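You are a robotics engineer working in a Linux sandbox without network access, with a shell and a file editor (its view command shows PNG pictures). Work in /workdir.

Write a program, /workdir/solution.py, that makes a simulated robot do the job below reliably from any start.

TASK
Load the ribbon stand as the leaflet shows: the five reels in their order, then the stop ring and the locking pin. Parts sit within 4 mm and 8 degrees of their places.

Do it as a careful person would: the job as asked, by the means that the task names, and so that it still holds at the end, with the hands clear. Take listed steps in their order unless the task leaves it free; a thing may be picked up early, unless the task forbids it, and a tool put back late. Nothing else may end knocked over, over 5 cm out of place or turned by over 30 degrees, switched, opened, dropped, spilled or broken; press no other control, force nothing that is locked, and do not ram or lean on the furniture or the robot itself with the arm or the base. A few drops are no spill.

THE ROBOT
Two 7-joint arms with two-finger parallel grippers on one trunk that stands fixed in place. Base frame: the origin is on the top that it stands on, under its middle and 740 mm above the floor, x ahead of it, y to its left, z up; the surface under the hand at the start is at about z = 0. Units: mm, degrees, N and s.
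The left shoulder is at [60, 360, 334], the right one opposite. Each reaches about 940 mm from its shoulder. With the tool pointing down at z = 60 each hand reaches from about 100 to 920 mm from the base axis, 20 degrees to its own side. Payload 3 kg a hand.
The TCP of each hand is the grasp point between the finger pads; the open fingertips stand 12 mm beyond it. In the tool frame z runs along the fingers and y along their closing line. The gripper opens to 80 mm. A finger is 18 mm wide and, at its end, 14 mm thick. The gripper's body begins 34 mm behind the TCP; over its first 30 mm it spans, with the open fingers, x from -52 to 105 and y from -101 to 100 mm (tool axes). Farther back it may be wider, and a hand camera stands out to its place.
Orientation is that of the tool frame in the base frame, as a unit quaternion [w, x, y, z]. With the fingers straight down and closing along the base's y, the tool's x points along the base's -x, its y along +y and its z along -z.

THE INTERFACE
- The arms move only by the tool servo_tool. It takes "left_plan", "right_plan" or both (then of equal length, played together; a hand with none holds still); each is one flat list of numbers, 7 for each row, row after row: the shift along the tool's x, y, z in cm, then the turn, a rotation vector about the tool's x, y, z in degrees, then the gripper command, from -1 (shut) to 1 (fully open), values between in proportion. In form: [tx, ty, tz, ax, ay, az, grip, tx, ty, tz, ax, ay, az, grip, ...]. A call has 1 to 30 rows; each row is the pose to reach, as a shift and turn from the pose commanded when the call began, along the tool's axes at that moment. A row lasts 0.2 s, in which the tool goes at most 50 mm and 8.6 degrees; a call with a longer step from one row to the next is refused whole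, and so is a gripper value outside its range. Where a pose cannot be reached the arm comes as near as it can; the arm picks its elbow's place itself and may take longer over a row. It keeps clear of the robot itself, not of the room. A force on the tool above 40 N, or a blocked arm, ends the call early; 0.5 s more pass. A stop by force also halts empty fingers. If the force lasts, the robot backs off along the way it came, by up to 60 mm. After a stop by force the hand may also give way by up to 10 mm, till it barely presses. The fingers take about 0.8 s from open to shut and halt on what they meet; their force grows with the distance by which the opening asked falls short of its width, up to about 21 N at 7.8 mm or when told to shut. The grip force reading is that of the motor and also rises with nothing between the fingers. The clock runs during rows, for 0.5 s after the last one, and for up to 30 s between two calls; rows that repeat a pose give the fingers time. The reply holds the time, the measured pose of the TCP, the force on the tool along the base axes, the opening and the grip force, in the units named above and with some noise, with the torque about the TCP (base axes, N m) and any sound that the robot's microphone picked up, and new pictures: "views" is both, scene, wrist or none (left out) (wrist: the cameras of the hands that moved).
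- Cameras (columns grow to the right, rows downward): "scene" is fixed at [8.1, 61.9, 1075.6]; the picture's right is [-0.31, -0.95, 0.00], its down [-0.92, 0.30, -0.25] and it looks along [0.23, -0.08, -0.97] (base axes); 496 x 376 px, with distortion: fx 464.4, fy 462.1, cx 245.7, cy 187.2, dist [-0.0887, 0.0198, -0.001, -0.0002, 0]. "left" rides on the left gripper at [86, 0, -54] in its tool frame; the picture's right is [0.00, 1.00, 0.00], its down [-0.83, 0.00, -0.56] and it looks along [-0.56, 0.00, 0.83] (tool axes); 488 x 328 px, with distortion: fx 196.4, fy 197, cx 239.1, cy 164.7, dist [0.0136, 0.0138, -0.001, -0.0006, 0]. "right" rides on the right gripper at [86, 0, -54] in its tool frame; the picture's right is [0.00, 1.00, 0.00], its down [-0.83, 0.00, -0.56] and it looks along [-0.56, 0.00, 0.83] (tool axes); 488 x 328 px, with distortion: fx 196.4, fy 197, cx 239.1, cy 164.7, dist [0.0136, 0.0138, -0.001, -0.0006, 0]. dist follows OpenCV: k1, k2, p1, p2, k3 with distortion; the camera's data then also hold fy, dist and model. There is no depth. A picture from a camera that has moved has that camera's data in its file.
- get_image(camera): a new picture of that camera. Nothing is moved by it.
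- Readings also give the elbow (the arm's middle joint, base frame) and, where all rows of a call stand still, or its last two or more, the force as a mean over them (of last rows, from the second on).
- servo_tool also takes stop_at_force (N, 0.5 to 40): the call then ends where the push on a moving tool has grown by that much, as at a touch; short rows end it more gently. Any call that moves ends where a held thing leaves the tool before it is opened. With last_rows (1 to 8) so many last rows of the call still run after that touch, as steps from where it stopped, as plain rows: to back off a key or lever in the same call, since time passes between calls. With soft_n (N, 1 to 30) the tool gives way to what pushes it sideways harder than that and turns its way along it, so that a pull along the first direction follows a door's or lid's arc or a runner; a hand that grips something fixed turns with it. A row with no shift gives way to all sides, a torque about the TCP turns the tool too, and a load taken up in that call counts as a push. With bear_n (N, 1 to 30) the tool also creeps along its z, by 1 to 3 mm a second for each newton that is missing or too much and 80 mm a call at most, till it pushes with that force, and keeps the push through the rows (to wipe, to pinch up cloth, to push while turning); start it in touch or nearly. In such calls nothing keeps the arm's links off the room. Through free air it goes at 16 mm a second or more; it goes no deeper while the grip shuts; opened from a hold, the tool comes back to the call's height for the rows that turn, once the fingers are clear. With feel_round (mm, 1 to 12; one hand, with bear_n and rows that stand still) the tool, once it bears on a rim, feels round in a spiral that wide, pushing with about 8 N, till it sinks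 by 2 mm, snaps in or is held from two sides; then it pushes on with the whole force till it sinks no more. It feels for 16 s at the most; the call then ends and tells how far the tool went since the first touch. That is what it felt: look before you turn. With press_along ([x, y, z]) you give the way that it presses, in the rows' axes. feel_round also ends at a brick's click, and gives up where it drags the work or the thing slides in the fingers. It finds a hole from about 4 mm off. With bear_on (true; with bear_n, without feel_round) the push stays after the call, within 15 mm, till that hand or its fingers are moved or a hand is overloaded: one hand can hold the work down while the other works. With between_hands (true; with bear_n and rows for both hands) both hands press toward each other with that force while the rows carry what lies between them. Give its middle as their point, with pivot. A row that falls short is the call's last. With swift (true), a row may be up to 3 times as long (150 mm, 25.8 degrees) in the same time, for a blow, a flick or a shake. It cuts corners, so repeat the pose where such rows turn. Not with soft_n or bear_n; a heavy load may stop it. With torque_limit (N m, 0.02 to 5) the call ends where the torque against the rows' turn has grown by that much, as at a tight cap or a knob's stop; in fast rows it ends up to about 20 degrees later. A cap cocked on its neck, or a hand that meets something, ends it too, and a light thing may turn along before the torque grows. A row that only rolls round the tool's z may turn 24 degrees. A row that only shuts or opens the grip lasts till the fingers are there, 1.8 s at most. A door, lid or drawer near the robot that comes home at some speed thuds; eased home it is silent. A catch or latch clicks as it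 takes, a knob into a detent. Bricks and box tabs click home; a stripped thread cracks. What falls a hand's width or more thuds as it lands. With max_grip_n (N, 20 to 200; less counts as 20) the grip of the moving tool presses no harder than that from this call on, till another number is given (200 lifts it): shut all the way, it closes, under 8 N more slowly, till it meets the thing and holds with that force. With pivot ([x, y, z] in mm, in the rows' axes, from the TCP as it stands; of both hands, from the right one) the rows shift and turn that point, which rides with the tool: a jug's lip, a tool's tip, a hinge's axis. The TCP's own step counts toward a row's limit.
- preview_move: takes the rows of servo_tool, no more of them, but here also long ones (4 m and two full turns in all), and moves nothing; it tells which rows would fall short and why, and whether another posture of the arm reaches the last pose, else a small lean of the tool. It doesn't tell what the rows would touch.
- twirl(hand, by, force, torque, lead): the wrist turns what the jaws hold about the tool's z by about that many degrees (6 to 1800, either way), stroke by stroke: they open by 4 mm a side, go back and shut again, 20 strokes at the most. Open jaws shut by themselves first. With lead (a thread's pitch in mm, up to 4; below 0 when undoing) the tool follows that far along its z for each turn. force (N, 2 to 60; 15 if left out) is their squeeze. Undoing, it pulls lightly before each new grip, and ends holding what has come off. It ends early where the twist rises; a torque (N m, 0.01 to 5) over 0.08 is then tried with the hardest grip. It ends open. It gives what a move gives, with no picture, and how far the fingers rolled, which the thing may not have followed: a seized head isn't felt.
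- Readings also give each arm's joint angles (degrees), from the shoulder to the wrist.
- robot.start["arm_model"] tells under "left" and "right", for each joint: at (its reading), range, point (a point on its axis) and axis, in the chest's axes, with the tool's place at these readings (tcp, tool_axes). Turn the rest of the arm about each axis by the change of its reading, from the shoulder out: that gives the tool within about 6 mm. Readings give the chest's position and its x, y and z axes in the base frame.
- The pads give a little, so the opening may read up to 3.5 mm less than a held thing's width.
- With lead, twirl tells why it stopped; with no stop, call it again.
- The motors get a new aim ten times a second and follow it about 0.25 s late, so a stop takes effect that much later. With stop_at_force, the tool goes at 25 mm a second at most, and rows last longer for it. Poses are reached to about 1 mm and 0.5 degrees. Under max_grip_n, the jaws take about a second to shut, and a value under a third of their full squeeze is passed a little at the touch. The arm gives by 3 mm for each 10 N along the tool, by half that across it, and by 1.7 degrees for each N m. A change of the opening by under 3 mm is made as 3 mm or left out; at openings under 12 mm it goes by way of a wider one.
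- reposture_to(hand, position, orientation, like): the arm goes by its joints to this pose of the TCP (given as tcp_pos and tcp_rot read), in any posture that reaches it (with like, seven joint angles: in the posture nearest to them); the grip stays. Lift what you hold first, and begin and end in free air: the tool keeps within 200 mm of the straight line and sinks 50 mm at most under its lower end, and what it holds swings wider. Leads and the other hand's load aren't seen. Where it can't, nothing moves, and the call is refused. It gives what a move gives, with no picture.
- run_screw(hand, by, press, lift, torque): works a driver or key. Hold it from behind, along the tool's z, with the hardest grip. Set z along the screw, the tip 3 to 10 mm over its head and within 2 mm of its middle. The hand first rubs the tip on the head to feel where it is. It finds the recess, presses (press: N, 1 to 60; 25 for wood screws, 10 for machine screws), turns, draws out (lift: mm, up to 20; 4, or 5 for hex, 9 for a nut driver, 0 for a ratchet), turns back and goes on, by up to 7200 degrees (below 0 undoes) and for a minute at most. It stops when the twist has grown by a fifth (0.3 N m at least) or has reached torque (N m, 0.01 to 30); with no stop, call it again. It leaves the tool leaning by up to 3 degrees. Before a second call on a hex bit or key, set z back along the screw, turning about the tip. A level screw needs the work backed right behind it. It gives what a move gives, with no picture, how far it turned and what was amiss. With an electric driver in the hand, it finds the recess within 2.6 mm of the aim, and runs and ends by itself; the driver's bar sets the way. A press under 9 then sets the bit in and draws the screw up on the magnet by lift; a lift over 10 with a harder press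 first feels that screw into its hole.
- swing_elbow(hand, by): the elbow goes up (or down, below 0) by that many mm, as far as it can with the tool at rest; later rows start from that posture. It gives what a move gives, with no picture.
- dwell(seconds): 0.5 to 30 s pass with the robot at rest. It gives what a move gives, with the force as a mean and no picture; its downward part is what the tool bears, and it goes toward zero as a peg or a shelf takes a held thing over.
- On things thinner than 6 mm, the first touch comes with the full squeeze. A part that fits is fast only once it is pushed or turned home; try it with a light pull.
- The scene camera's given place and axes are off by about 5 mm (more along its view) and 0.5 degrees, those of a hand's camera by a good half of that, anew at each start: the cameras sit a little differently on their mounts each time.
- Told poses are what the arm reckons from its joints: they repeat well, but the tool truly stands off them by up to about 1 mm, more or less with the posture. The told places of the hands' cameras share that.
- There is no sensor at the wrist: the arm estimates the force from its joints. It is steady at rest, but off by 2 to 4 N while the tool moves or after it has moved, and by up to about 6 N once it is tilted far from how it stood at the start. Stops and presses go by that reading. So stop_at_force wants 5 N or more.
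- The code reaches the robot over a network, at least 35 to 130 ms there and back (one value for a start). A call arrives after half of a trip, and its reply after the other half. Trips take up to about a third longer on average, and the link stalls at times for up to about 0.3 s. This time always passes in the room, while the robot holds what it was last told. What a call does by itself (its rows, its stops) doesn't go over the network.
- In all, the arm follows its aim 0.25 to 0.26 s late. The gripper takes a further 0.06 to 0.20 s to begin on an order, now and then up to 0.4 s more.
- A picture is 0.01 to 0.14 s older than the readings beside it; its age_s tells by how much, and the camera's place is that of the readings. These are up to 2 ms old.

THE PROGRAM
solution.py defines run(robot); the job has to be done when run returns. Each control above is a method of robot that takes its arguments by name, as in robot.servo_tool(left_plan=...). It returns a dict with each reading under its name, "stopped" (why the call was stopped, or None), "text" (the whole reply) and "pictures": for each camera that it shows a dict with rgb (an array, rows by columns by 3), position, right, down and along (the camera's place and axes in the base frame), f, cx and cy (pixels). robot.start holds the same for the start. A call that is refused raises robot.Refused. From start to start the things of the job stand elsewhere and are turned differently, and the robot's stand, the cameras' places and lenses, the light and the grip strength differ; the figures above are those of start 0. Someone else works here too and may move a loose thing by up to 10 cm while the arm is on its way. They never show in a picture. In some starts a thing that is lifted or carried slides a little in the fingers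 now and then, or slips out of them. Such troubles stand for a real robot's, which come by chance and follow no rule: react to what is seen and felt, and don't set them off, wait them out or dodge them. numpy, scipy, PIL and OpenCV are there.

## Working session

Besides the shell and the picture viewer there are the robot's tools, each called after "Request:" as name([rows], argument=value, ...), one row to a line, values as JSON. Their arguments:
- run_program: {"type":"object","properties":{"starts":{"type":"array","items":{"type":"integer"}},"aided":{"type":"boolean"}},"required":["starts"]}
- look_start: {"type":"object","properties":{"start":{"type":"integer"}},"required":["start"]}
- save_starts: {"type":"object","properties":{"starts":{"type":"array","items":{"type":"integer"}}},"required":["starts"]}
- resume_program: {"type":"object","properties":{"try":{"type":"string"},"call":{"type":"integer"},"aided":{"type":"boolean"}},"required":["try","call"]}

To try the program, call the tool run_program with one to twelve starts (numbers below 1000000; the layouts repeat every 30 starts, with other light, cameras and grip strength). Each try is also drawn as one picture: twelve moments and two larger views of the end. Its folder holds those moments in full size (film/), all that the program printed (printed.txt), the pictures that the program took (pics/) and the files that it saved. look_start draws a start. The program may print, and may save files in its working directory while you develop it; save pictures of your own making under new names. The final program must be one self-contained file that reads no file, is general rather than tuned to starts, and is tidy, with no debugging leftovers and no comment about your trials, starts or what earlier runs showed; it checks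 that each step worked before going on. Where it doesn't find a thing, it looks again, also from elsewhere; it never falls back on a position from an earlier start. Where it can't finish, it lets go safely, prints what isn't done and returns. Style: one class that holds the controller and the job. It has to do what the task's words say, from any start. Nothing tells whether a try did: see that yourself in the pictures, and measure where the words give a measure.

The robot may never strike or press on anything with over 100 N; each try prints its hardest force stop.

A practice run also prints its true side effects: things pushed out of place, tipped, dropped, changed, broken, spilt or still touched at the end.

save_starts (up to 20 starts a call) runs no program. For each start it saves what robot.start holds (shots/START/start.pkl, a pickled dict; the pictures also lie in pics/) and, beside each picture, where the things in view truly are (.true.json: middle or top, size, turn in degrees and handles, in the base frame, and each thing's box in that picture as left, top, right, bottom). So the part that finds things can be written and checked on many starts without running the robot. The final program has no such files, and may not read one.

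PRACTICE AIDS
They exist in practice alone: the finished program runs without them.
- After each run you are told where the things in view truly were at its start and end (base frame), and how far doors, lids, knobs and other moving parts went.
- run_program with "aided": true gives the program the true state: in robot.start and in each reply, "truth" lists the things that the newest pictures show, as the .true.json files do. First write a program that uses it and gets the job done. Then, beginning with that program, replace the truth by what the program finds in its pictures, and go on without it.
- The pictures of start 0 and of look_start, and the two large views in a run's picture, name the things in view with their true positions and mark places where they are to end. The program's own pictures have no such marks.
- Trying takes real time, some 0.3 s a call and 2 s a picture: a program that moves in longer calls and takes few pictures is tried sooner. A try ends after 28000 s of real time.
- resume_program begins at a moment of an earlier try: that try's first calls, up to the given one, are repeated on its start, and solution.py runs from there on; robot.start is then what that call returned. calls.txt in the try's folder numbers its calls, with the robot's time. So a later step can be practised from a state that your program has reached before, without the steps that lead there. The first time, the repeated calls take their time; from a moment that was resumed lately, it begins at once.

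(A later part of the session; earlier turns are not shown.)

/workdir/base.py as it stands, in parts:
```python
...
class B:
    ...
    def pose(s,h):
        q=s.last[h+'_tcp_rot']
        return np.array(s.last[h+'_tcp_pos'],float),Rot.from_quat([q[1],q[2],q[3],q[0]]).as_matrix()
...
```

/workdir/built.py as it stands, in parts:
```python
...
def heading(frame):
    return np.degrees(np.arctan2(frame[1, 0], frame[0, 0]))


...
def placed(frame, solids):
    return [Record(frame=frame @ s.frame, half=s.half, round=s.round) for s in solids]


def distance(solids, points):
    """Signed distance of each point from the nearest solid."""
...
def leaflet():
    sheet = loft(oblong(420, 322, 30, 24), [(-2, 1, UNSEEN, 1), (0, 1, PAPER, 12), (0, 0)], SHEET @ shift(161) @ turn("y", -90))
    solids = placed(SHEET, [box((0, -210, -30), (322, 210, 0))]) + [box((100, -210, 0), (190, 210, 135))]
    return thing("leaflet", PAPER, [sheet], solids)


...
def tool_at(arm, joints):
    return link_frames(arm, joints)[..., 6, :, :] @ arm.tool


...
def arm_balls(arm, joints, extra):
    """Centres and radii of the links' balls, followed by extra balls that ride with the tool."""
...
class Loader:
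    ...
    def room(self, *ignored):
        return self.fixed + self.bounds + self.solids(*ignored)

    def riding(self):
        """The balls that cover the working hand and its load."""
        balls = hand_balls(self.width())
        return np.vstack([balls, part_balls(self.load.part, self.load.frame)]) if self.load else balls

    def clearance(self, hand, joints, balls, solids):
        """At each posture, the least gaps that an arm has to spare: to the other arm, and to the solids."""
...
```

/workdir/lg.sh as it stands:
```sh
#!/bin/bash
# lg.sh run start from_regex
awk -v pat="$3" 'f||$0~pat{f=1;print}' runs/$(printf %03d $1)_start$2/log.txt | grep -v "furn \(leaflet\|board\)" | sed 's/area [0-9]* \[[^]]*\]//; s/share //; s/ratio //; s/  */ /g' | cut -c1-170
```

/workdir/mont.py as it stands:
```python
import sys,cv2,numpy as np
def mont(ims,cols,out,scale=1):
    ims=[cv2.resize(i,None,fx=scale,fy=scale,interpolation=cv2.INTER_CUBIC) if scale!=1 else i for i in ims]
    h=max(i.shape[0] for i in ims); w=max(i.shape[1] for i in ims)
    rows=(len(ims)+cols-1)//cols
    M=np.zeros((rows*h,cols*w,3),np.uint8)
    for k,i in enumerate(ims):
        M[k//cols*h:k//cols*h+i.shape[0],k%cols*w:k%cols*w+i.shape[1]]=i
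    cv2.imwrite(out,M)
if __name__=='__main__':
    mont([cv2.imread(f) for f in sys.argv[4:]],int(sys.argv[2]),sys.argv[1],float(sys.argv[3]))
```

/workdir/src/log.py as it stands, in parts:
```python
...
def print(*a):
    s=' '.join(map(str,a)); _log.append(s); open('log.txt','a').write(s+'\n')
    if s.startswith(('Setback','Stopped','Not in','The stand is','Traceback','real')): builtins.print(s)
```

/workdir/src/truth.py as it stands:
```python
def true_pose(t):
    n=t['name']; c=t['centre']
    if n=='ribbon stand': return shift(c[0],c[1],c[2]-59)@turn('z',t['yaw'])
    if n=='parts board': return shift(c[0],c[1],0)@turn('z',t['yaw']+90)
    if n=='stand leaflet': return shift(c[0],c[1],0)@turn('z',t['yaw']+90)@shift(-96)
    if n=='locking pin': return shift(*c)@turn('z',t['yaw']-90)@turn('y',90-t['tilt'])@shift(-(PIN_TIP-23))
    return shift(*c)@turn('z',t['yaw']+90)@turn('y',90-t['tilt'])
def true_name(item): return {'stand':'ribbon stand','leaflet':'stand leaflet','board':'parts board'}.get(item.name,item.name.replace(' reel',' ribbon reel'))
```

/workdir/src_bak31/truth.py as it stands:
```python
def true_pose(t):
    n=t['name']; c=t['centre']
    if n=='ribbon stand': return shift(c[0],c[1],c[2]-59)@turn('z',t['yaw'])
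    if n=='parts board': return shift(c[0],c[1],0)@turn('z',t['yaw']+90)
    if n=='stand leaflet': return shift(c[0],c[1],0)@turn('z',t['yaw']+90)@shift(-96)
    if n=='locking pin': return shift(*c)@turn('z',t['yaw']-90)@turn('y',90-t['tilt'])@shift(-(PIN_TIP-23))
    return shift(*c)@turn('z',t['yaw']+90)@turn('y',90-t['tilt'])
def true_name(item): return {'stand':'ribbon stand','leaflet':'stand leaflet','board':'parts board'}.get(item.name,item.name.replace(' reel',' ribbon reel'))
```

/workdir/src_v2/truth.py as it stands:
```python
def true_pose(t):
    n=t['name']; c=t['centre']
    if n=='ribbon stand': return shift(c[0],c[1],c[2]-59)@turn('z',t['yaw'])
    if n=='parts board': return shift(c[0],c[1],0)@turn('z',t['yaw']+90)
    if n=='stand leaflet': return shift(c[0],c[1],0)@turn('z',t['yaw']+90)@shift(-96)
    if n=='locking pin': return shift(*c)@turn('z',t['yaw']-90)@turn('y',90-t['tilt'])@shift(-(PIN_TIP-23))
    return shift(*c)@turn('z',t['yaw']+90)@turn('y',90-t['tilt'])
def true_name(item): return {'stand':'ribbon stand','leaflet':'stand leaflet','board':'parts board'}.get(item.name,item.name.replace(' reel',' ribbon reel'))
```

```bash
cd /workdir; ./lg.sh 33 126 "." | head -110
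```

```text
[4] t7 survey
 [13] furn* leaflet n4 0.88 0.69 
 [13] furn* board n4 0.88 0.90 
 [13] furn* board n4 0.99 0.86 
 [13] furn* stand n4 0.88 0.78 ERR[ 1.8 -1.8 0.6] yaw 0.5
 [13] loose* red reel n4 0.69 0.52 ERR[ 1.8 -0.2 1.6] tilt 90.0/90
 [13] loose* gold reel n4 0.71 0.50 ERR[ 2.5 -1.1 -0.1] tilt 90.0/90
 [13] loose* green reel n4 0.72 0.44 ERR[ 2.1 -1. 0.6] tilt 89.9/90
 [13] loose* pink reel n4 0.73 0.36 ERR[ 1.8 -0.4 -0. ] tilt 91.0/90
 [13] loose* blue reel n4 0.76 0.60 ERR[ 0.8 -1. -1.4] tilt 90.0/90
 [13] loose* stop ring n4 0.88 0.82 ERR[ 2.8 -1.1 -0.8] tilt 90.0/90
 [13] loose* locking pin n4 0.87 0.72 ERR[ 2.9 -2.2 -0.2] tilt 90.0/90
[13] t17 pick red reel left cost 3.4 key [12 0] open 72 tool z [ 2.2 -1.9 -9.6]
 [17] loose red reel n1 0.85 0.65 d[-1.2 -0.8 -4. 0. -0. -0. ] ERR[ 0.9 1. -2.5] tilt 90.0/90
 [19] loose red reel n2 0.80 0.65 d[ 0.8 -0.7 2.5 0. -0.2 0. ] ERR[0.2 0.2 0. ] tilt 90.2/90
 [21] loose red reel n3 0.80 0.55 d[ 0.3 -0.1 -0. -0. -0. -0.3] ERR[ 0.1 -0.1 -0. ] tilt 90.2/90
 [25] stopped: stopped in row 3 (left hand): the held thing left the tool; the commanded pose is now the measured one
Setback: the red reel slipped out of the fingers.
[28] t69 survey
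 [39] furn stand n4 0.84 0.69 d[ 0.5 -0.8 1.7 -0.2 0.2 -0.1] ERR[ 1.5 -1.1 1.7] yaw 0.4
 [39] loose* red reel n4 0.79 0.38 ERR[ 3.8 -0.5 1.5] tilt 0.0/180
 [39] loose* gold reel n4 0.72 0.42 ERR[ 1.7 -1.6 0.6] tilt 90.1/90
 [39] loose* green reel n4 0.68 0.42 ERR[ 2.9 -0.6 0.6] tilt 90.0/90
 [39] loose* pink reel n4 0.81 0.29 ERR[ 0.6 -0.7 -0.6] tilt 89.9/90
 [39] loose* blue reel n4 0.62 0.44 ERR[ 2.8 -0.4 0.3] tilt 89.9/90
 [39] loose* stop ring n4 0.66 0.82 ERR[ 1.9 -1.4 -0.4] tilt 90.0/90
 [39] loose* locking pin n4 0.82 0.62 ERR[ 1.4 -2.1 -0.2] tilt 90.0/90
[39] t86 pick red reel right cost 8.0 key [200 -50] open 72 tool z [-5.9 4.9 -6.4]
 [42] loose red reel n1 1.00 0.50 d[ 1.3 -2.9 -1.4 -0. 0.1 -0. ] ERR[ 0.6 -0.7 0.2] tilt 0.1/180
 [42] furn stand n1 0.69 0.84 d[ 1.6 1.9 -0.3 0.1 0.1 0.9] ERR[-0.3 -2.4 -0.3] yaw 1.3
 [44] loose red reel n2 0.99 0.50 d[-0.1 -0.2 0.2 0. -0.1 0. ] ERR[ 0.6 -0.5 0.2] tilt 0.1/180
 [46] loose red reel n3 0.89 0.50 d[ 0.6 -0.1 0.4 -0. 0. -0. ] ERR[ 0.4 -0.2 -0.4] tilt 0.1/180
 [50] stopped: stopped in row 3 (right hand): the held thing left the tool; the commanded pose is now the measured one
Setback: the red reel slipped out of the fingers.
[53] t138 survey
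 [64] furn stand n4 0.81 0.77 d[-0.3 -1.5 3.7 -0.3 0.1 -0. ] ERR[2.2 0.2 3.7] yaw 0.4
 [64] loose* red reel n4 0.90 0.38 ERR[ 3.9 -0.7 -5.1] tilt 0.0/180
 [64] loose* gold reel n4 0.66 0.43 ERR[3.5 0.1 2. ] tilt 90.0/90
 [64] loose* green reel n4 0.72 0.52 ERR[ 1.6 -0.5 -3.6] tilt 90.0/90
 [64] loose* pink reel n4 0.75 0.42 ERR[ 1.8 -0.5 2.9] tilt 85.1/90
 [64] loose* blue reel n4 0.75 0.54 ERR[ 1.3 -0.1 -5.6] tilt 90.0/90
 [64] loose* stop ring n4 0.50 0.80 ERR[ 2.5 -2.2 -4.1] tilt 90.0/90
 [64] loose* locking pin n4 0.77 0.66 ERR[ 3.4 -0.3 1.3] tilt 90.0/90
[64] t152 pick red reel right cost 8.5 key [170 -50] open 72 tool z [-4. -6.5 -6.4]
 [69] loose red reel n1 1.00 0.50 d[-4.5 3.5 0.7 -0. 0.1 -0. ] ERR[ 0.9 1.2 -0.6] tilt 0.1/180
 [71] loose red reel n2 0.94 0.49 d[-0.8 -0.6 0.3 0. 0.2 0. ] ERR[0.3 1.2 0.2] tilt 0.1/180
 [73] loose red reel n3 0.88 0.50 d[ 0.3 0.2 -0.3 0. 0.1 0. ] ERR[-0.1 1. -0.1] tilt 0.1/180
[78] t205 set_down
 [80] stopped: stopped (right hand): the force on the tool passed its limit at 40 N (the readings are from after the stop); the commanded pose is now the measured one
Setback: the arm met something on its way.
[80] t209 hang red reel right cost 7.6
 [85] held red reel n1 0.96 0.51 d[-0.9 0.1 -0.4 0. -0. -0.2] ERR[-0.3 0.4 0.4] tilt 90.0/90
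 [85] furn stand n1 0.96 0.86 d[ 1.7 1. 1.3 -0.1 0.1 -0.3] ERR[ 0.3 -0.3 1.3] yaw 0.0
 [87] held red reel n1 0.98 0.51 d[-0. -0. 0. 0. -0.3 -0.1] ERR[-0.5 -0.4 -0.3] tilt 90.4/90
 [87] furn stand n2 0.88 0.80 d[-0.4 0.2 1.1 0. 0.4 0. ] ERR[ 0.4 -0.4 1.1] yaw 0.1
 [89] glide ok left [ 0.4 -0.2 0.1] force [ 0.3 0.1 -1.5]
 [90] glide STOP left [ 0.1 0.1 -8.6] force [-0.5 0.2 -1.4]
[90] t227 release
[94] t232 push_home red reel
 [101] furn stand n1 1.00 0.61 d[-0.2 -0.9 1.2 -0.1 -0. 0.4] ERR[1.1 0.3 1.2] yaw 0.5
 [101] rod red reel n1 0.83 0.66 seat[-120.8 0. 0.2 -0. -0.3 0.1] ERR[ 0.8 -0. 1.5] tilt 90.2/90
 [104] glide STOP left [ 4.5 -0.6 0.1] force [-2.2 1.5 -0.3]
[106] t258 push_home red reel
 [109] furn stand n1 0.96 0.47 d[ 0.7 0.1 0.9 -0.2 0.1 -0.1] ERR[0.3 0.3 0.9] yaw 0.4
 [109] rod red reel n1 0.88 0.62 seat[ 0.2 -0. 0.5 0. -0.3 0.2] ERR[0.9 0.6 1.7] tilt 90.4/90
[109] t261 pick gold reel left cost 2.4 key [12 0] open 72 tool z [-0. 2.1 -9.8]
 [112] loose gold reel n1 0.80 0.54 d[-0.1 3.4 -0.7 0. -0.1 -0.1] ERR[ 0.1 -0. 1.4] tilt 90.0/90
 [112] furn stand n1 0.77 0.74 d[ 0.1 1.8 -0.1 -0.1 -0.1 0.4] ERR[-0.1 -1.5 0.8] yaw 0.8
 [114] loose gold reel n2 0.79 0.57 d[-0.3 0. -2.6 -0. -0.3 -0.3] ERR[ 0. -0.3 -1.3] tilt 90.4/90
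 [116] loose gold reel n3 0.78 0.50 d[0.6 0. 1.2 0. 0.2 0. ] ERR[-0. 0.2 -0.1] tilt 90.2/90
[121] t283 hang gold reel left cost 0.6
 [123] held gold reel n1 0.96 0.47 d[ 0.4 -0. 0.8 0. 0.4 -0.1] ERR[0.6 0.1 0.6] tilt 90.2/90
 [123] furn stand n1 0.99 0.75 d[ 0.1 -0.4 1.3 -0.1 -0.1 0.1] ERR[0.5 0.8 1.3] yaw 0.5
 [125] held gold reel n1 0.96 0.46 d[-0. -0. -0. 0. -0.1 0.1] ERR[0.9 0.6 0.8] tilt 89.8/90
 [125] furn stand n2 0.98 0.72 d[ 0.1 0.1 0.8 -0.1 -0. 0.1] ERR[0.4 0.7 0.8] yaw 0.6
 [127] glide ok left [ 0.1 -0.3 -0.6] force [-1.8 -1.3 1.1]
 [128] glide STOP left [ 0. 0.3 -8.7] force [-1.7 0.2 1.1]
[128] t297 release
[132] t301 push_home gold reel
 [135] furn stand n1 0.99 0.67 d[-0.6 0.1 1.1 -0.1 -0. -0.1] ERR[0.9 0.4 1.1] yaw 0.5
 [135] rod gold reel n1 0.78 0.55 seat[-100.7 0. 0.6 0. -0.7 0.1] ERR[ 0.7 -0.3 1.8] tilt 90.7/90
 [138] glide STOP left [ 4.2 -0.7 0.2] force [-1.8 0.4 0.7]
[140] t317 push_home gold reel
 [143] furn stand n1 0.88 0.49 d[ 0.2 0.2 1. -0.2 0.2 -0.1] ERR[0.4 0.2 1. ] yaw 0.4
 [143] rod gold reel n1 0.94 0.55 seat[0.3 0.1 0.9 0. 0.3 0.1] ERR[0.7 0.7 2.1] tilt 89.9/90
[143] t319 pick green reel left cost 0.9 key [0 0] open 72 tool z [ 0. -0. -10.]
 [147] loose green reel n1 0.81 0.58 d[-1.4 -1. 1.5 0. -0. 0.5] ERR[ 0.5 0.8 -2. ] tilt 90.1/90
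 [147] furn stand n1 0.76 0.88 d[ 0.5 -2. -1.3 0.2 0.2 -1. ] ERR[ 0.3 2.5 -0.4] yaw -0.5
 [149] loose green reel n2 0.85 0.52 d[ 1.2 -0.4 2.1 0. 0.1 0.1] ERR[ 0.2 -0.4 0.1] tilt 90.0/90
 [151] loose green reel n3 0.79 0.48 d[ 0.2 -0.3 0.1 -0. 0.1 -0.1] ERR[-0. -0.5 0.2] tilt 89.9/90
[156] t340 hang green reel left cost 0.2
 [159] held green reel n1 0.94 0.49 d[ 0.1 -0. -0. 0. 0.2 -0.4] ERR[ 1.3 -0.1 -0.1] tilt 90.2/90
 [159] furn stand n1 0.95 0.69 d[-0.3 -0.6 0.8 -0.1 -0. 0. ] ERR[1. 0.7 0.8] yaw 0.4
 [161] held green reel n1 0.91 0.48 d[ 0.1 0. 0.1 0. 0. -0. ] ERR[1.2 0.3 0.8] tilt 90.1/90
 [161] furn stand n2 0.93 0.68 d[-0.1 0.1 0.9 -0.1 0.1 0.1] ERR[1. 0.7 0.9] yaw 0.5
 [163] glide ok left [ 0.2 0. -0.5] force [-1.5 0.5 -0.5]
 [164] glide STOP left [-0.3 0.5 -8.8] force [-0.8 0.5 -0.3]
[164] t356 release
[168] t361 push_home green reel
 [171] furn stand n1 0.98 0.59 d[ 1.1 0.2 1. -0.1 -0. 0. ] ERR[0. 0.7 1. ] yaw 0.5
 [171] rod green reel n1 0.80 0.64 seat[-73.9 -0. 0.4 0. 0.3 0.3] ERR[0.5 0.2 1.6] tilt 89.7/90
 [174] glide STOP left [ 3.3 -0.4 0.4] force [-1.5 0.4 0.2]
[176] t376 push_home green reel
 [179] furn stand n1 0.86 0.49 d[-1. 0.3 0.9 -0.1 0.3 -0.1] ERR[0.6 0.3 0.9] yaw 0.4
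 [179] rod green reel n1 0.88 0.68 seat[ 0.2 -0. 0.7 0. 0.1 0. ] ERR[0.1 0.7 1.8] tilt 90.3/90
[179] t378 pick pink reel left cost 2.1 key [0 0] open 72 tool z [-2.1 -0.8 -9.7]
 [182] loose pink reel n1 0.75 0.48 d[ 1.9 2.2 -0.9 -0.1 -5. 1.6] ERR[-0.4 1.3 1.8] tilt 90.1/90
 [182] furn stand n1 0.73 0.64 d[-0.6 4.5 -0.6 -0.2 -0.5 -0.6] ERR[ 0.7 -4.5 0.3] yaw -0.1
 [184] loose pink reel n2 0.79 0.52 d[-0.7 0.3 -2.5 -0. -0.3 -0.6] ERR[-0.6 0.6 -0.7] tilt 90.5/90
 [186] loose pink reel n3 0.78 0.48 d[ 0.7 -0.3 0.8 -0. 0.1 -0. ] ERR[-0.4 1.3 0.1] tilt 90.3/90
```

```bash
cd /workdir; ./lg.sh 33 150 "pick gold" | head -150 | grep -v "furn stand"
```

```text
[50] t104 pick gold reel right cost 0.2 key [0 0] open 72 tool z [ 0. -0. -10.]
 [53] loose gold reel n1 0.91 0.55 d[-0.8 1.7 0.6 -0. -0. -1.8] ERR[ 0.2 -1.5 1.4] tilt 90.0/90
 [55] loose gold reel n2 0.91 0.50 d[-0.4 -0. -0.6 -0. -0.1 -0. ] ERR[ 0.2 -1.1 0.8] tilt 90.2/90
 [57] loose gold reel n3 0.92 0.48 d[-0.2 -0.1 -0.4 0. -0.2 0.1] ERR[ 0.2 -0.9 0.4] tilt 90.3/90
[62] t123 hang gold reel right cost 0.1
 [64] held gold reel n1 0.91 0.46 d[-0.3 -0.1 -0.2 -0. -0. -0.4] ERR[-0.2 -0.5 1. ] tilt 90.2/90
 [66] held gold reel n1 0.91 0.45 d[ 0. 0. -0. 0. -0.1 0. ] ERR[-0.3 -0.8 0.2] tilt 90.0/90
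 [68] stopped: stopped in row 5 (right hand): the held thing left the tool; the commanded pose is now the measured one
Setback: the gold reel slipped out of the fingers.
[71] t137 survey
 [82] loose* gold reel n4 0.88 0.41 ERR[-0.3 -1.9 3.9] tilt 14.6/0
 [82] loose* green reel n4 0.72 0.44 ERR[-1.8 -2.6 0.2] tilt 90.0/90
 [82] loose* pink reel n4 0.80 0.44 ERR[-1.7 -1.5 -0. ] tilt 90.0/90
 [82] loose* blue reel n4 0.72 0.52 ERR[-2.4 -2.2 0.7] tilt 90.0/90
 [82] loose* stop ring n4 0.69 0.81 ERR[-2.3 -0.8 -0.8] tilt 90.0/90
 [82] loose* locking pin n4 0.67 0.77 ERR[-1.2 -3.1 -0.2] tilt 90.0/90
[82] t152 pick gold reel right cost 7.7 key [ 35 180] open 72 tool z [-5.1 -4.6 -7.2]
 [87] loose gold reel n1 1.00 0.55 d[ 1.6 1.2 -0.5 -0. 14.6 -0. ] ERR[-0.4 -0.6 2.2] tilt 0.0/0
Setback: the gold reel has moved.
[87] t174 drag gold reel right cost 9.1 key [151.4 -30. ] open 13 tool z [-2.4 -4.4 -8.7]
 [90] loose gold reel n1 0.96 0.50 d[ 0.1 0.4 0.1 -0. 0. -0. ] ERR[-0. -0.8 2.1] tilt 0.0/0
 [92] loose gold reel n2 0.92 0.49 d[ 0.2 0.2 0.3 0. -0. 0. ] ERR[-0.3 -0.5 1.9] tilt 0.0/0
 [94] loose gold reel n3 0.92 0.47 d[ 0.5 -0. 0. 0. 0. 0.1] ERR[-0.3 -0.5 1.4] tilt 0.1/0
 [96] glide STOP left [-0.6 -0.4 -8. ] force [-0.1 0. 2.2]
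 [98] glide STOP left [-35.7 19.6 0. ] force [-1.9 1.6 4.8]
 [102] loose* gold reel n1 1.00 0.53 ERR[-0.4 -0.6 2.2] tilt 180.0/0
[102] t227 pick gold reel left cost 8.6 key [210 -50] open 72 tool z [-5. -5.8 -6.4]
 [108] loose gold reel n1 1.00 0.53 d[ 0.2 0.4 -0. -0. 0. 0. ] ERR[-0.3 -1. 2.4] tilt 180.0/0
 [110] loose gold reel n2 0.95 0.52 d[-1. -0.5 0.2 -0. -0. 0. ] ERR[-0.5 -0.4 1.4] tilt 180.0/0
 [112] loose gold reel n3 0.95 0.52 d[-0.1 -0.2 0.2 -0. 0.1 0.1] ERR[-0.8 -0.3 1.3] tilt 179.9/0
[117] t282 set_down
 [120] glide STOP left [ -0.1 -0.1 -12.1] force [-2.9 3.2 1.2]
[120] t301 release
Setback: no grip can bring the gold reel to the stand.
[124] t306 survey
 [136] loose* gold reel n4 0.75 0.34 ERR[-0.8 -0.6 0.6] tilt 0.0/0
 [136] loose* green reel n4 0.65 0.47 ERR[-2.8 -3.4 4.8] tilt 89.9/90
 [136] loose* pink reel n4 0.65 0.47 ERR[ 0.8 -1.7 -7.1] tilt 89.9/90
 [136] loose* blue reel n4 0.71 0.49 ERR[-1.6 -1. 2.4] tilt 90.1/90
 [136] loose* stop ring n4 0.65 0.73 ERR[-0.5 -0.5 2.2] tilt 90.0/90
 [136] loose* locking pin n4 0.70 0.79 ERR[-1.3 -2.4 0.4] tilt 90.0/90
[136] t352 pick gold reel left cost 9.7 key [250 -50] open 72 tool z [-4.8 6. -6.4]
 [141] loose gold reel n1 1.00 0.52 d[-1.2 0.2 -0.4 -0. 0.1 -0. ] ERR[-0.4 -0.3 1.8] tilt 0.0/0
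 [143] loose gold reel n2 0.96 0.52 d[ 0.7 -0.7 0.1 -0. -0. -0. ] ERR[ 0.3 -0.2 1.2] tilt 0.1/0
 [145] loose gold reel n3 0.90 0.52 d[ 0.2 0.2 0.4 -0. -0. -0.1] ERR[0.4 0.2 1. ] tilt 0.1/0
[150] t406 set_down
 [151] stopped: stopped (left hand): the held thing left the tool; the commanded pose is now the measured one
Setback: the gold reel slipped out of the fingers.
[152] t412 survey
 [162] loose* gold reel n4 0.89 0.35 ERR[-1.3 -2.2 0.4] tilt 0.1/0
 [162] loose* green reel n4 0.75 0.39 ERR[-2.5 -2. 1.7] tilt 90.0/90
 [162] loose* pink reel n4 0.80 0.47 ERR[-1.2 -1.8 0.4] tilt 90.0/90
 [162] loose* blue reel n4 0.73 0.47 ERR[-2.6 1.7 4.9] tilt 91.5/90
 [162] loose* stop ring n4 0.88 0.83 ERR[-1. -1.4 0.5] tilt 90.0/90
 [162] loose* locking pin n4 0.84 0.76 ERR[-0.7 -3.1 -0.2] tilt 90.0/90
[162] t426 pick gold reel left cost 8.9 key [230 -50] open 72 tool z [-5.5 5.3 -6.4]
 [167] loose gold reel n1 1.00 0.52 d[-1.5 -0.1 -2.1 -0. 0.1 -0. ] ERR[-1.2 -0.1 1.9] tilt 0.0/0
 [169] loose gold reel n2 0.90 0.52 d[ 0.6 -0.8 -0.5 -0. -0. -0. ] ERR[-0.4 0.3 1.3] tilt 0.0/0
 [171] loose gold reel n3 0.93 0.52 d[0.2 0. 0. 0. 0. 0.2] ERR[-0.4 0.4 1.1] tilt 0.2/0
 [175] stopped: stopped in row 3 (left hand): the held thing left the tool; the commanded pose is now the measured one
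Setback: the gold reel slipped out of the fingers.
[178] t482 survey
 [188] loose* gold reel n4 0.89 0.37 ERR[-1.3 -1.2 0.1] tilt 0.1/0
 [188] loose* green reel n4 0.72 0.41 ERR[-1.6 -2.4 0.2] tilt 90.0/90
 [188] loose* pink reel n4 0.81 0.42 ERR[-1.7 -1.5 0.1] tilt 90.0/90
 [188] loose* blue reel n4 0.70 0.49 ERR[-2.3 -1.9 0.9] tilt 90.0/90
 [188] loose* stop ring n4 0.73 0.81 ERR[-2. -0.8 -1.2] tilt 90.0/90
 [188] loose* locking pin n4 0.70 0.78 ERR[-1.1 -2.7 -0.2] tilt 90.0/90
[188] t496 pick gold reel left cost 8.8 key [250 -50] open 72 tool z [-6.6 3.9 -6.4]
 [193] loose gold reel n1 1.00 0.52 d[-1.7 0.3 -0.9 0. 0.1 0. ] ERR[-0.8 -0.4 1.8] tilt 0.0/0
 [195] loose gold reel n2 0.94 0.52 d[0.7 0.7 0.2 0. 0.1 0. ] ERR[-0.2 -0.1 1.1] tilt 0.0/0
 [197] loose gold reel n3 0.92 0.52 d[ 0.1 -0.2 0.2 -0. -0. -0.1] ERR[-0. 0.1 1.1] tilt 0.1/0
[202] t550 set_down
 [206] glide STOP left [-0.3 0.4 -0.8] force [-0.8 2.2 3.7]
[206] t567 release
[210] t572 pick gold reel right cost 5.9 key [25 0] open 72 tool z [ 3. 3. -9.1]
 [218] loose gold reel n1 0.86 0.67 d[ 3. 6.2 1. -0.1 -5.6 1.4] ERR[-2.5 -0.9 0.5] tilt 95.5/90
 [220] loose gold reel n2 0.75 0.61 d[-2.4 1.1 0.6 0. 5.9 0.1] ERR[-0. 0.2 0.9] tilt 89.6/90
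 [222] loose gold reel n3 0.82 0.53 d[-0.1 0.4 0.3 -0. -0.2 0.1] ERR[ 0.3 -0.1 1.3] tilt 89.7/90
 [227] stopped: stopped in row 4 (right hand): the held thing left the tool; the commanded pose is now the measured one
Setback: the gold reel slipped out of the fingers.
[228] t607 survey
 [243] loose* gold reel n4 0.72 0.27 ERR[-1.9 -2.3 1.3] tilt 180.0/0
 [243] loose* green reel n4 0.69 0.45 ERR[-2.4 -3.1 4.7] tilt 90.1/90
 [243] loose* pink reel n4 0.70 0.52 ERR[-2.4 -1.1 3.3] tilt 86.0/90
 [243] loose* blue reel n4 0.72 0.52 ERR[-1.5 -0.9 2.3] tilt 89.9/90
 [243] loose* stop ring n4 0.65 0.70 ERR[-0.4 -0.5 2.9] tilt 90.0/90
 [243] loose* locking pin n4 0.64 0.78 ERR[-0.4 -3.8 -0.2] tilt 90.0/90
[243] t630 pick gold reel right cost 12.9 key [160 -20] open 72 tool z [ 2.2 2.6 -9.4]
 [248] loose gold reel n1 1.00 0.51 d[ 0.6 -0.7 -3. 0. 0.1 -0.1] ERR[-0.2 0.2 1.9] tilt 179.9/0
 [250] loose gold reel n2 0.90 0.49 d[-0.3 -0.8 0.2 0. -0. -0. ] ERR[ 0.2 -0.5 1.6] tilt 179.9/0
 [252] loose gold reel n3 0.90 0.49 d[-0.3 -0.2 0. 0. -0.1 -0.1] ERR[ 0.3 -0.7 1.3] tilt 179.9/0
[257] t686 set_down
REFUSED reposture_to it found no way there; nothing moved
 [262] glide STOP left [ -0.3 -0.6 -17.4] force [-0.4 -0.3 1.4]
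[262] t705 release
[266] t710 pick gold reel left cost 8.5 key [200 -50] open 72 tool z [-6.4 4.2 -6.4]
 [272] loose gold reel n1 1.00 0.52 d[ 5. -1. -3.8 -0. 0.2 -0. ] ERR[-0.7 0. 2. ] tilt 0.0/0
 [274] loose gold reel n2 0.94 0.51 d[ 0.7 -0.6 -0.5 -0. -0. -0. ] ERR[0. 0.3 1.3] tilt 0.0/0
 [276] loose gold reel n3 0.95 0.52 d[ 0.4 -0.2 0.3 -0. 0. -0. ] ERR[-0.1 0.6 0.9] tilt 0.0/0
[281] t766 set_down
 [285] glide STOP left [-0.2 0.4 -1.8] force [-1.8 1.4 2.7]
[285] t784 release
[289] t790 pick gold reel right cost 6.3 key [ 35 180] open 72 tool z [ 4.1 4. -8.2]
 [296] loose gold reel n1 0.88 0.49 d[11.7 -1.4 1.9 0. -0.1 0.3] ERR[-1.1 -0.6 1.4] tilt 90.1/90
 [298] loose gold reel n2 0.90 0.48 d[-0.3 -0. -0.4 0. -0.2 0. ] ERR[-0.9 -0.4 1. ] tilt 90.3/90
 [300] loose gold reel n3 0.91 0.50 d[-0.1 -0.1 -0.1 0. -0. 0.1] ERR[-0.9 -0.3 0.9] tilt 90.4/90
[305] t822 hang gold reel right cost 4.9
 [309] held gold reel n1 0.95 0.52 d[ 0.2 0.1 -1. 0. -0.4 -0.4] ERR[ 0.8 -0.1 0.6] tilt 90.4/90
 [311] held gold reel n1 0.96 0.52 d[-0. -0. -0. -0. 0.4 -0.2] ERR[0.7 0.1 0.1] tilt 89.4/90
 [313] glide ok left [ 0.1 0.3 -0.2] force [0.1 2.3 1.1]
 [314] glide STOP left [ 0.1 -0.2 -8.7] force [-0.1 -1. 1.8]
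[314] t840 release
[318] t844 push_home gold reel
 [324] rod gold reel n1 0.92 0.58 seat[-101. -0. 0.4 0. -0.6 0.2] ERR[-1.1 -1. 0.6] tilt 90.6/90
 [327] glide STOP left [-3.7 -2.7 -0.2] force [-0.2 1.1 1.8]
[329] t870 push_home gold reel
 [335] rod gold reel n1 0.94 0.58 seat[ 0.2 0.1 0.5 -0. 0.1 0.1] ERR[ 0. -0.7 2. ] tilt 90.2/90
[335] t880 pick green reel left cost 1.1 key [0 0] open 72 tool z [ -0. 0. -10.]
 [341] loose green reel n1 0.88 0.62 d[ 3.2 -1.6 -2.9 -0. 0.2 -0.2] ERR[-0.8 0.1 1.8] tilt 89.9/90
 [343] loose green reel n2 0.87 0.55 d[-0.5 -0.6 -2. 0. -0.5 -0. ] ERR[-0.2 -0.5 -0.2] tilt 90.4/90
 [345] loose green reel n3 0.89 0.49 d[ 0.2 -0.1 0.3 -0. 0.1 -0.1] ERR[-0.2 -0.3 0.1] tilt 90.3/90
[350] t906 hang green reel left cost 0.3
 [352] held green reel n1 0.92 0.43 d[ 0.5 -0.1 0.5 0. -0.1 -0.2] ERR[-0.7 -0.5 0.7] tilt 90.4/90
 [354] held green reel n1 0.91 0.41 d[ 0. -0. 0. 0. 0. 0.] ERR[-0.5 -0.6 0.7] tilt 90.4/90
 [356] glide ok left [ 0. -0.1 0.6] force [-1.1 2.7 -1.5]
 [357] glide STOP left [-0.1 -0.1 -9. ] force [-2.2 3.7 -0.3]
[357] t921 release
[361] t926 push_home green reel
 [364] rod green reel n1 0.94 0.66 seat[-74.4 0.1 0.2 0. -0.7 0.1] ERR[-0.1 -0.2 1.3] tilt 90.7/90
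 [367] glide STOP left [-3.7 -2.9 0.3] force [-0.3 3.2 0.7]
[369] t940 push_home green reel
 [372] rod green reel n1 0.96 0.72 seat[ 0.2 -0.1 0.3 0. -0.3 0.1] ERR[-0.5 -0.4 1.8] tilt 90.7/90
[372] t942 pick pink reel right cost 1.1 key [0 0] open 72 tool z [ -0. -0.7 -10. ]
 [378] loose pink reel n1 0.95 0.63 d[-0.2 -2.5 -1.3 -0.1 -4.1 1.9] ERR[ 0.1 -1.4 2.1] tilt 90.1/90
```

```bash
cd /workdir; export OMP_NUM_THREADS=1 OPENBLAS_NUM_THREADS=1; python3 - <<'E'
import pickle,numpy as np
np.set_printoptions(suppress=True,linewidth=200,precision=1)
st,calls=pickle.load(open('runs/033_start126/calls.pkl','rb'))
for i in range(73,86):
    n,kw,rep=calls[i]
    if n=='get_image': print(i+1,n); continue
    print(i+1,n,{k:(len(v)//7 if 'plan' in k else np.array(v) if isinstance(v,list) else v) for k,v in kw.items()})
    print('    t',rep['time'],rep['right_tcp_pos'],rep['right_tcp_rot'],rep['right_ft_force'],rep['right_gripper_width'],rep['right_joint angles'],rep['stopped'])
    print('    left',rep['left_joint angles'],rep['left_ft_force'])
    t=[t for t in rep.get('truth') or [] if 'red' in t['name']]
    print('     ',t and t[0]['centre'])
print(calls[79][2]['text'])
E
ls runs/033_start126 runs/033_start126/film; cat runs/033_start126/calls.txt | sed -n 76,84p
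```

```text
74 servo_tool {'right_plan': 1, 'stop_at_force': 8.0}
    t 199.8 [458.5, -418.4, 32.3] [-0.371, -0.442, 0.79, -0.206] [1.1, -0.5, -1.9] 71.5 [12.7, 30.4, -6.6, 131.0, -39.9, 61.1, -19.2] None
    left [0.1, -44.9, 0.0, 99.9, -0.1, 125.1, 0.1] [0.1, -0.3, -0.2]
      [457.0, -422.0, 29.0]
75 servo_tool {'right_plan': 2}
    t 201.2 [458.5, -418.5, 32.2] [-0.371, -0.443, 0.79, -0.206] [0.9, -0.4, -1.7] 55.4 [12.7, 30.4, -6.6, 131.0, -39.9, 61.1, -19.2] None
    left [0.1, -44.9, 0.0, 99.9, -0.1, 125.1, 0.1] [0.1, -0.4, -0.3]
      [457.0, -421.0, 29.0]
76 servo_tool {'right_plan': 4, 'stop_at_force': 15}
    t 202.6 [458.6, -418.0, 50.2] [-0.37, -0.443, 0.79, -0.206] [-0.1, 0.5, -2.7] 55.4 [12.7, 27.6, -6.5, 132.0, -39.5, 62.7, -20.3] None
    left [0.1, -44.8, 0.0, 99.9, -0.1, 125.1, 0.1] [0.1, -0.3, -0.2]
      [457.0, -421.0, 47.0]
77 servo_tool {'right_plan': 3}
    t 203.8 [479.7, -382.5, 85.3] [-0.366, -0.443, 0.792, -0.205] [0.1, -0.7, -2.4] 55.4 [14.7, 24.7, -4.2, 128.4, -35.6, 68.9, -22.1] None
    left [0.1, -44.8, 0.0, 99.9, -0.1, 125.1, 0.1] [0.1, -0.3, -0.3]
      [478.0, -386.0, 82.0]
78 servo_tool {'right_plan': 4}
    t 205.2 [479.6, -382.4, 175.7] [-0.366, -0.443, 0.792, -0.205] [0.4, 0.1, -1.0] 55.4 [15.0, 12.9, -3.6, 129.6, -34.0, 78.2, -27.5] None
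    left [0.1, -44.8, 0.0, 99.9, -0.1, 125.2, 0.1] [0.0, -0.4, -0.3]
      [478.0, -386.0, 173.0]
79 reposture_to {'hand': 'right', 'position': array([ 507.3, -501.6,  396.7]), 'orientation': array([-0.2, -0.1,  1. , -0.1]), 'like': array([  1.2,  -4.4,  -9.7, 113.1, -20.4,  91.6, -19.9])}
    t 207.1 [507.3, -502.3, 396.9] [-0.209, -0.121, 0.963, -0.121] [0.1, -0.4, -0.6] 55.1 [4.3, -4.4, -12.9, 113.0, -20.5, 91.7, -19.6] None
    left [0.1, -44.8, 0.0, 99.9, -0.1, 125.1, 0.1] [-0.1, -0.1, 0.1]
      [505.0, -504.0, 393.0]
80 reposture_to {'hand': 'right', 'position': array([549.2,   9.1, 199. ]), 'orientation': array([ 0. ,  0.7, -0.7,  0.1]), 'like': array([ 28.2,  21.5,  12.4, 110.2, -21.1,  52.9, -37.3])}
    t 208.9 [580.5, -63.5, 225.9] [-0.058, -0.64, 0.757, -0.121] [0.8, 0.5, -0.7] 55.1 [24.6, 18.3, 9.5, 109.9, -20.6, 58.9, -34.9] stopped (right hand): the force on the tool passed its limit at 40 N (the readings are from after the stop); the commanded pose is now the measured one
    left [0.1, -44.8, 0.0, 99.9, -0.1, 125.1, 0.2] [-0.4, -0.2, 0.0]
      [581.0, -65.0, 221.0]
81 reposture_to {'hand': 'right', 'position': array([394.2,  18.9, 367.1]), 'orientation': array([ 0.1, -0.4,  0.9, -0.1]), 'like': array([ 24. , -13.9,  28.6, 129.9, -15.3,  56.1,  11.8])}
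    t 211.5 [393.9, 18.6, 366.9] [0.134, -0.403, 0.897, -0.12] [0.5, 0.8, -0.5] 55.1 [23.8, -14.0, 28.8, 130.0, -15.4, 56.0, 11.8] None
    left [0.1, -44.8, 0.0, 99.9, -0.1, 125.2, 0.2] [-0.3, -0.3, -0.5]
      [396.0, 18.0, 362.0]
82 reposture_to {'hand': 'right', 'position': array([252.9, -10.7, 376.1]), 'orientation': array([ 0.3, -0.1,  0.9, -0.1]), 'like': array([ 23.4, -46.2,  47.7, 149.8,  -9.9,  53.3,  58.5])}
    t 213.4 [253.0, -10.9, 375.9] [0.343, -0.091, 0.929, -0.102] [0.7, -0.6, -1.6] 55.1 [23.9, -45.6, 47.2, 149.7, -10.8, 53.5, 58.9] None
    left [0.1, -44.8, 0.0, 99.9, -0.1, 125.2, 0.2] [0.1, 0.1, -0.6]
      [256.0, -11.0, 373.0]
83 reposture_to {'hand': 'right', 'position': array([202.8, -45. , 206.6]), 'orientation': array([ 0.3, -0.1,  0.9, -0.1]), 'like': array([ 28.2, -37. ,  57.9, 168. , -13.5,  32.5,  74. ])}
    t 214.7 [203.0, -45.3, 207.0] [0.313, -0.148, 0.934, -0.088] [0.1, -0.3, -1.9] 55.1 [28.1, -37.3, 58.0, 168.1, -13.2, 32.5, 73.5] None
    left [0.1, -44.9, 0.0, 99.9, -0.1, 125.2, 0.2] [0.1, 0.3, 0.2]
      [206.0, -46.0, 203.0]
84 reposture_to {'hand': 'right', 'position': array([207.4, -68.2, 175. ]), 'orientation': array([ 0.3,  0.1,  0.9, -0.1]), 'like': array([ 15.4, -43.6,  77.4, 167.7,   6.2,  34.8,  89.6])}
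    t 216.0 [207.3, -68.8, 174.4] [0.332, 0.088, 0.936, -0.075] [1.0, 0.9, -1.0] 55.1 [15.6, -43.4, 77.2, 167.9, 5.9, 34.4, 89.8] None
    left [0.1, -44.8, 0.0, 99.9, -0.1, 125.2, 0.1] [0.0, 0.3, 0.2]
      [210.0, -70.0, 171.0]
85 get_image
86 servo_tool {'right_plan': 15, 'stop_at_force': 8.0}
    t 220.2 [206.1, -68.5, 100.1] [0.333, 0.091, 0.935, -0.078] [1.0, -1.8, 0.1] 55.1 [-5.4, -39.7, 100.9, 166.5, 5.5, 21.9, 98.4] None
    left [0.1, -44.8, 0.0, 99.9, -0.1, 125.2, 0.2] [0.1, 0.3, 0.1]
      [209.0, -69.0, 97.0]
time: 208.9
left_tcp_pos: [250.4, 359.8, 696.5]
left_tcp_rot: [-0.002, -0.001, 1.0, 0.001]
left_ft_force: [-0.4, -0.2, 0.0]
left_moment: [0.01, 0.08, 0.01]
left_gripper_width: 80.1
left_finger_force: 0.1
left_joint angles: [0.1, -44.8, 0.0, 99.9, -0.1, 125.1, 0.2]
left_elbow: [-103.8, 360.1, 616.0]
right_tcp_pos: [580.5, -63.5, 225.9]
right_tcp_rot: [-0.058, -0.64, 0.757, -0.121]
right_ft_force: [0.8, 0.5, -0.7]
right_moment: [-0.11, 0.2, 0.12]
right_gripper_width: 55.1
right_finger_force: 26.5
right_joint angles: [24.6, 18.3, 9.5, 109.9, -20.6, 58.9, -34.9]
right_elbow: [215.0, -274.0, 608.9]
chest position: [0.2, 0.1, 333.9]
chest axes: [[1.0, 0.0003, 0.0], [-0.0003, 1.0, 0.0], [0.0, 0.0, 1.0]]
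stops so far: 1, the hardest at 40 N
stopped (right hand): the force on the tool passed its limit at 40 N (the readings are from after the stop); the commanded pose is now the measured one
runs/033_start126:
calls.pkl
calls.txt
film
film.png
log.txt
pics
printed.txt
solution.py
states.pkl
world.pkl

runs/033_start126/film:
00_0s.png
01_55s.png
02_74s.png
03_125s.png
04_148s.png
05_216s.png
06_254s.png
07_325s.png
08_382s.png
09_471s.png
10_552s.png
11_664s.png
76 202.6 s servo_tool
77 203.8 s servo_tool
78 205.2 s servo_tool
79 207.1 s reposture_to
80 208.9 s reposture_to
81 211.5 s reposture_to
82 213.4 s reposture_to
83 214.7 s reposture_to
84 216.0 s reposture_to
```

```bash
cd /workdir; export OMP_NUM_THREADS=1 OPENBLAS_NUM_THREADS=1; cat devlib.py; python3 - <<'E'
from devlib import *
np.set_printoptions(suppress=True,linewidth=200,precision=1)
st,calls=pickle.load(open('runs/033_start126/calls.pkl','rb'))
S=pickle.load(open('runs/033_start126/states.pkl','rb')); print(sorted(S))
L=Loader.__new__(Loader); vars(L).update(S[80])
print('leaflet',L.leaflet.pose[:3,3],heading(L.leaflet.pose))
T={t['name']:t for t in st['truth']}
tp=true_pose(T['stand leaflet']); print(tp[:3,3],heading(tp),T['stand leaflet'])
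a=np.array(calls[78][2]['right_joint angles']); b=np.array(calls[79][1]['like'])
line=np.linspace(a,b,21); arm=L.arms['right']
balls=L.riding()
for j in line[8:]:
    c,r=arm_balls(arm,j,balls)
    d=distance(placed(L.leaflet.pose,L.leaflet.solids),c)-r; d2=distance(placed(tp,L.leaflet.solids),c)-r
    print(tool_at(arm,j)[:3,3],L.clearance('right',j,balls,L.room()),d.min().round(1),d2.min().round(1),d2.argmin()-len(arm.radii),c[d2.argmin()])
for k in sorted(S):
    print(k,S[k]['leaflet'].pose if S[k]['leaflet'].pose is None else (S[k]['leaflet'].pose[:2,3],heading(S[k]['leaflet'].pose)))
    if k>100: break
E
```

```text
import pickle,json,time,sys,glob,os
def source(files='a_space b_shapes c_vision d_arm e_job f_job g_job'.split()):
    import os
    return ''.join(open(f'/workdir/'+os.environ.get('SRC','src')+f'/{f}.py').read() for f in files)
exec(compile(source(),'/workdir/built.py','exec')); open('/workdir/built.py','w').write(source())
from mont import mont
exec(open('/workdir/src/truth.py').read())
def view_of(pic,tool=np.eye(4),opening=80,mount=np.eye(4)):
    told=inv(tool)@told_eye(pic); v=make_view(pic,Record(told=told,place=told@mount,gains=np.ones(3,np.float32)),opening); v.rgb=pic['rgb']; return v
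def grid_rays(v,sc=2):
    H,W=v.image.shape[:2]; uv=np.stack(np.meshgrid((np.arange(W*sc)+.5)/sc-.5,(np.arange(H*sc)+.5)/sc-.5),-1)
    K=np.array([[v.focal[0],0,v.centre[0]],[0,v.focal[1],v.centre[1]],[0,0,1]])
    p=cv2.undistortPoints(uv.reshape(-1,1,2),K,np.array(v.dist)).reshape(uv.shape)
    return np.dstack([p,np.ones(p.shape[:2])])@v.eye[:3,:3].T
def big(v,sc=2): return cv2.resize(v.rgb[:,:,::-1],None,fx=sc,fy=sc,interpolation=cv2.INTER_CUBIC)
def overlay(v,solids,sc=2,im=None,col=(255,0,255)):
    im=big(v,sc) if im is None else im; R=grid_rays(v,sc)
    for s in solids:
        m=np.isfinite(first_hit([s],v.eye[:3,3],R)).astype(np.uint8); im[(m-cv2.erode(m,np.ones((3,3))))>0]=col
    return im
def run_dir(d,s=None): return sorted(glob.glob('/workdir/runs/%s_start%s'%('*' if d is None else '%03d'%d,'*' if s is None else s)))[0]
def calls_of(d,s=None): return pickle.load(open(run_dir(d,s)+'/calls.pkl','rb'))
def load_run(d,s=None,mounts=None):
    st,C=calls_of(d,s); last=st; V=[]
    for i,(n,k,r) in enumerate(C):
        if isinstance(r,str): continue
        if n=='get_image':
            h=k['camera']
            if h=='scene': continue
            w,x,y,z=last[h+'_tcp_rot']; T=shift(*last[h+'_tcp_pos']); T[:3,:3]=Rotation.from_quat([x,y,z,w]).as_matrix()
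            v=view_of(r['pictures'][h],T,last[h+'_gripper_width'],nudge((mounts or {}).get(h,np.zeros(6)))); v.hand=h; v.call=i+1; v.width=last[h+'_gripper_width']; v.pic=r['pictures'][h]
            v.truth={t['name']:t for t in r.get('truth') or []}; v.boards=[t for t in r.get('truth') or [] if t['name']=='parts board']; V.append(v)
        elif 'time' in r: last=r
    return V
def show(v,item,pose,others=[],sc=4,half=60,im=None):
    pts,uv,n,ln,col=outline(item,pose,v,others); im=big(v,sc) if im is None else im
    for p in uv: cv2.circle(im,tuple(np.round(((p+.5)*sc-.5)*16).astype(int)),16,(255,0,255),-1,cv2.LINE_AA,4)
    if not half: return im
    c=np.clip(uv.mean(0) if len(uv) else v.centre,half,np.array(v.image.shape[1::-1])-half).astype(int)
    return im[(c[1]-half)*sc:(c[1]+half)*sc,(c[0]-half)*sc:(c[0]+half)*sc]

def tool_of(r,h):
    w,x,y,z=r[h+'_tcp_rot']; T=shift(*r[h+'_tcp_pos']); T[:3,:3]=Rotation.from_quat([x,y,z,w]).as_matrix(); return T
def cal_run(d,s=None):
    """views of a run, calibrated as the program does"""
    st,C=calls_of(d,s); V=load_run(d,s); cams={}
    for h in HANDS:
        told=inv(tool_of(st,h))@told_eye(st['pictures'][h]); cam=cams[h]=Record(told=told,place=told,gains=np.ones(3,np.float32))
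        f=f'/workdir/v/cam_{run_dir(d,s).split("start")[-1]}_{h}.pkl'
        if os.path.exists(f): cams[h]=pickle.load(open(f,'rb')); continue
        cam.share=calibrate(cam,[make_view(v.pic,cam,v.width) for v in V[:4] if v.hand==h],80.); pickle.dump(cam,open(f,'wb'))
    for v in V: vars(v).update(vars(make_view(v.pic,cams[v.hand],v.width)))
    return V,cams,st
PAL=np.array([(0,0,255),(0,215,255),(0,140,0),(200,120,255),(255,60,0),(0,60,130),(0,255,150),(0,130,255),(150,200,235),(40,40,40),(255,255,255),(0,0,0),(170,200,150)],np.float32)
def classes(v):
    m=v.maps.copy(); m[WHITE]=0; m[BRASS]*=.45; return (PAL[m.argmax(0)]*m.max(0)[...,None]+(1-m.max(0)[...,None])*np.array([128,0,128])).astype(np.uint8)
def world(s,upto=0):
    st,C=calls_of(None,s); L=Loader(Record(start=st)); L.reading=dict(st)
    for h in HANDS: L.reading[h+'_joint angles']=PARKED
    P,L.bounds=pickle.load(open(f'/workdir/v/world{s}.pkl','rb'))
    for it,p in zip([L.leaflet]+L.boards+[L.stand]+L.parts,P): it.pose=p
    for p in L.parts: p.pose=shift(z=max(0,-carry(p.pose,p.centres)[:,2].min()))@p.pose
    for p in L.parts[:upto]: L.stand=joined(L.stand,p,inv(L.stand.pose)@L.seat(p)); p.pose=None; p.home=True
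    return L
def plot(L,extra=[]):
    xs,ys=np.arange(760,-100,-2.),np.arange(620,-620,-2.); G=np.dstack(np.meshgrid(xs,ys,[0.],indexing='ij')); im=np.full(G.shape[:2]+(3,),255,np.uint8)
    for z,c in ((8,(150,200,235)),(40,(120,120,120)),(100,(60,60,60))): im[distance(L.room()[1:],G+[0,0,z])<0]=c
    for p in L.parts:
        if p.pose is not None:
            for q in carry(p.pose,p.centres[::3]): cv2.circle(im,(int((620-q[1])/2),int((760-q[0])/2)),0,PAL[p.colour].tolist())
    return im
def state(d,s,call,hand,upto,load=None):
    """offline Loader at a call of a run"""
    L=world(s,upto); st,C=calls_of(d,s); L.reading=[r for n,k,r in C[:call] if not isinstance(r,str) and 'left_tcp_pos' in r][-1]; L.hand=hand
    if load is not None:
        p=L.parts[upto]; L.load=Record(part=p,frame=load,width=L.width(),setbacks=0)
    return L
def restored(d,s,call):
    path=run_dir(d,s); st,C=pickle.load(open(path+'/calls.pkl','rb')); S=pickle.load(open(path+'/states.pkl','rb'))
    L=Loader(Record(start=st)); vars(L).update(S[call]); L.C=C
    for v in L.overview: v.image=v.image.astype(np.float32); v.maps=likeness(v.image)
    return L
[4, 13, 26, 39, 51, 64, 80, 94, 106, 109, 121, 132, 140, 143, 156, 168, 176, 179, 191, 203, 211, 214, 227, 240, 248, 250, 265, 276, 287, 290, 309, 321, 333]
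leaflet [525. -95.   0.] -0.3703859280688969
[519. -94.   0.] 0.0 {'name': 'stand leaflet', 'centre': [615.0, -94.0, 133.0], 'size': [420.0, 193.0, 265.0], 'yaw': -90.0, 'tilt': 0, 'foot_top_z': [0.0, 265.0]}
[ 596.3 -319.7  322.1] [392.   33.8] 100.4 97.2 197 [ 624.2 -327.2  314.8]
[ 601.3 -293.3  311.9] [392.3  27.1] 82.2 78.8 4 [ 637.5 -317.6  304.5]
[ 604.7 -266.5  301.5] [392.1  22.3] 71.3 67.5 4 [ 642.5 -288.1  294. ]
[ 606.6 -239.3  291.1] [381.1  19.4] 62.4 58.7 4 [ 645.7 -258.2  283.4]
[ 606.8 -211.7  280.6] [370.2  18.5] 51.9 51.2 90 [ 696.5 -220.8  329.6]
[ 605.4 -183.9  270.1] [359.6  19.5] 41.9 40.9 90 [ 695.5 -187.7  319.1]
[ 602.4 -155.9  259.6] [349.3  22.5] 32.9 31.2 90 [ 692.5 -154.6  308.6]
[ 597.7 -128.   249.2] [339.4  25.8] 25.8 23.0 90 [ 687.6 -121.5  298.2]
[ 591.3 -100.   238.9] [329.8  22.8] 22.8 18.4 90 [680.6 -88.6 288. ]
[583.2 -72.3 228.6] [314.5  24.3] 24.3 19.2 90 [671.7 -56.  277.8]
[573.5 -44.8 218.6] [293.4  27.7] 27.7 22.4 90 [661.  -23.8 267.9]
[562.2 -17.6 208.7] [272.2  32.7] 32.7 27.2 90 [648.3   7.9 258.3]
[549.2   9.1 199. ] [250.9  39.3] 39.3 33.7 90 [633.8  38.9 248.9]
4 None
13 (array([523.5, -93. ]), np.float64(-0.35385876317966974))
26 (array([523.5, -93. ]), np.float64(-0.35385876317966974))
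39 (array([521.9, -90.7]), np.float64(-0.2013406474746017))
51 (array([521.9, -90.7]), np.float64(-0.2013406474746017))
64 (array([525., -95.]), np.float64(-0.3703859280688969))
80 (array([525., -95.]), np.float64(-0.3703859280688969))
94 (array([525., -95.]), np.float64(-0.3703859280688969))
106 (array([525., -95.]), np.float64(-0.3703859280688969))
```

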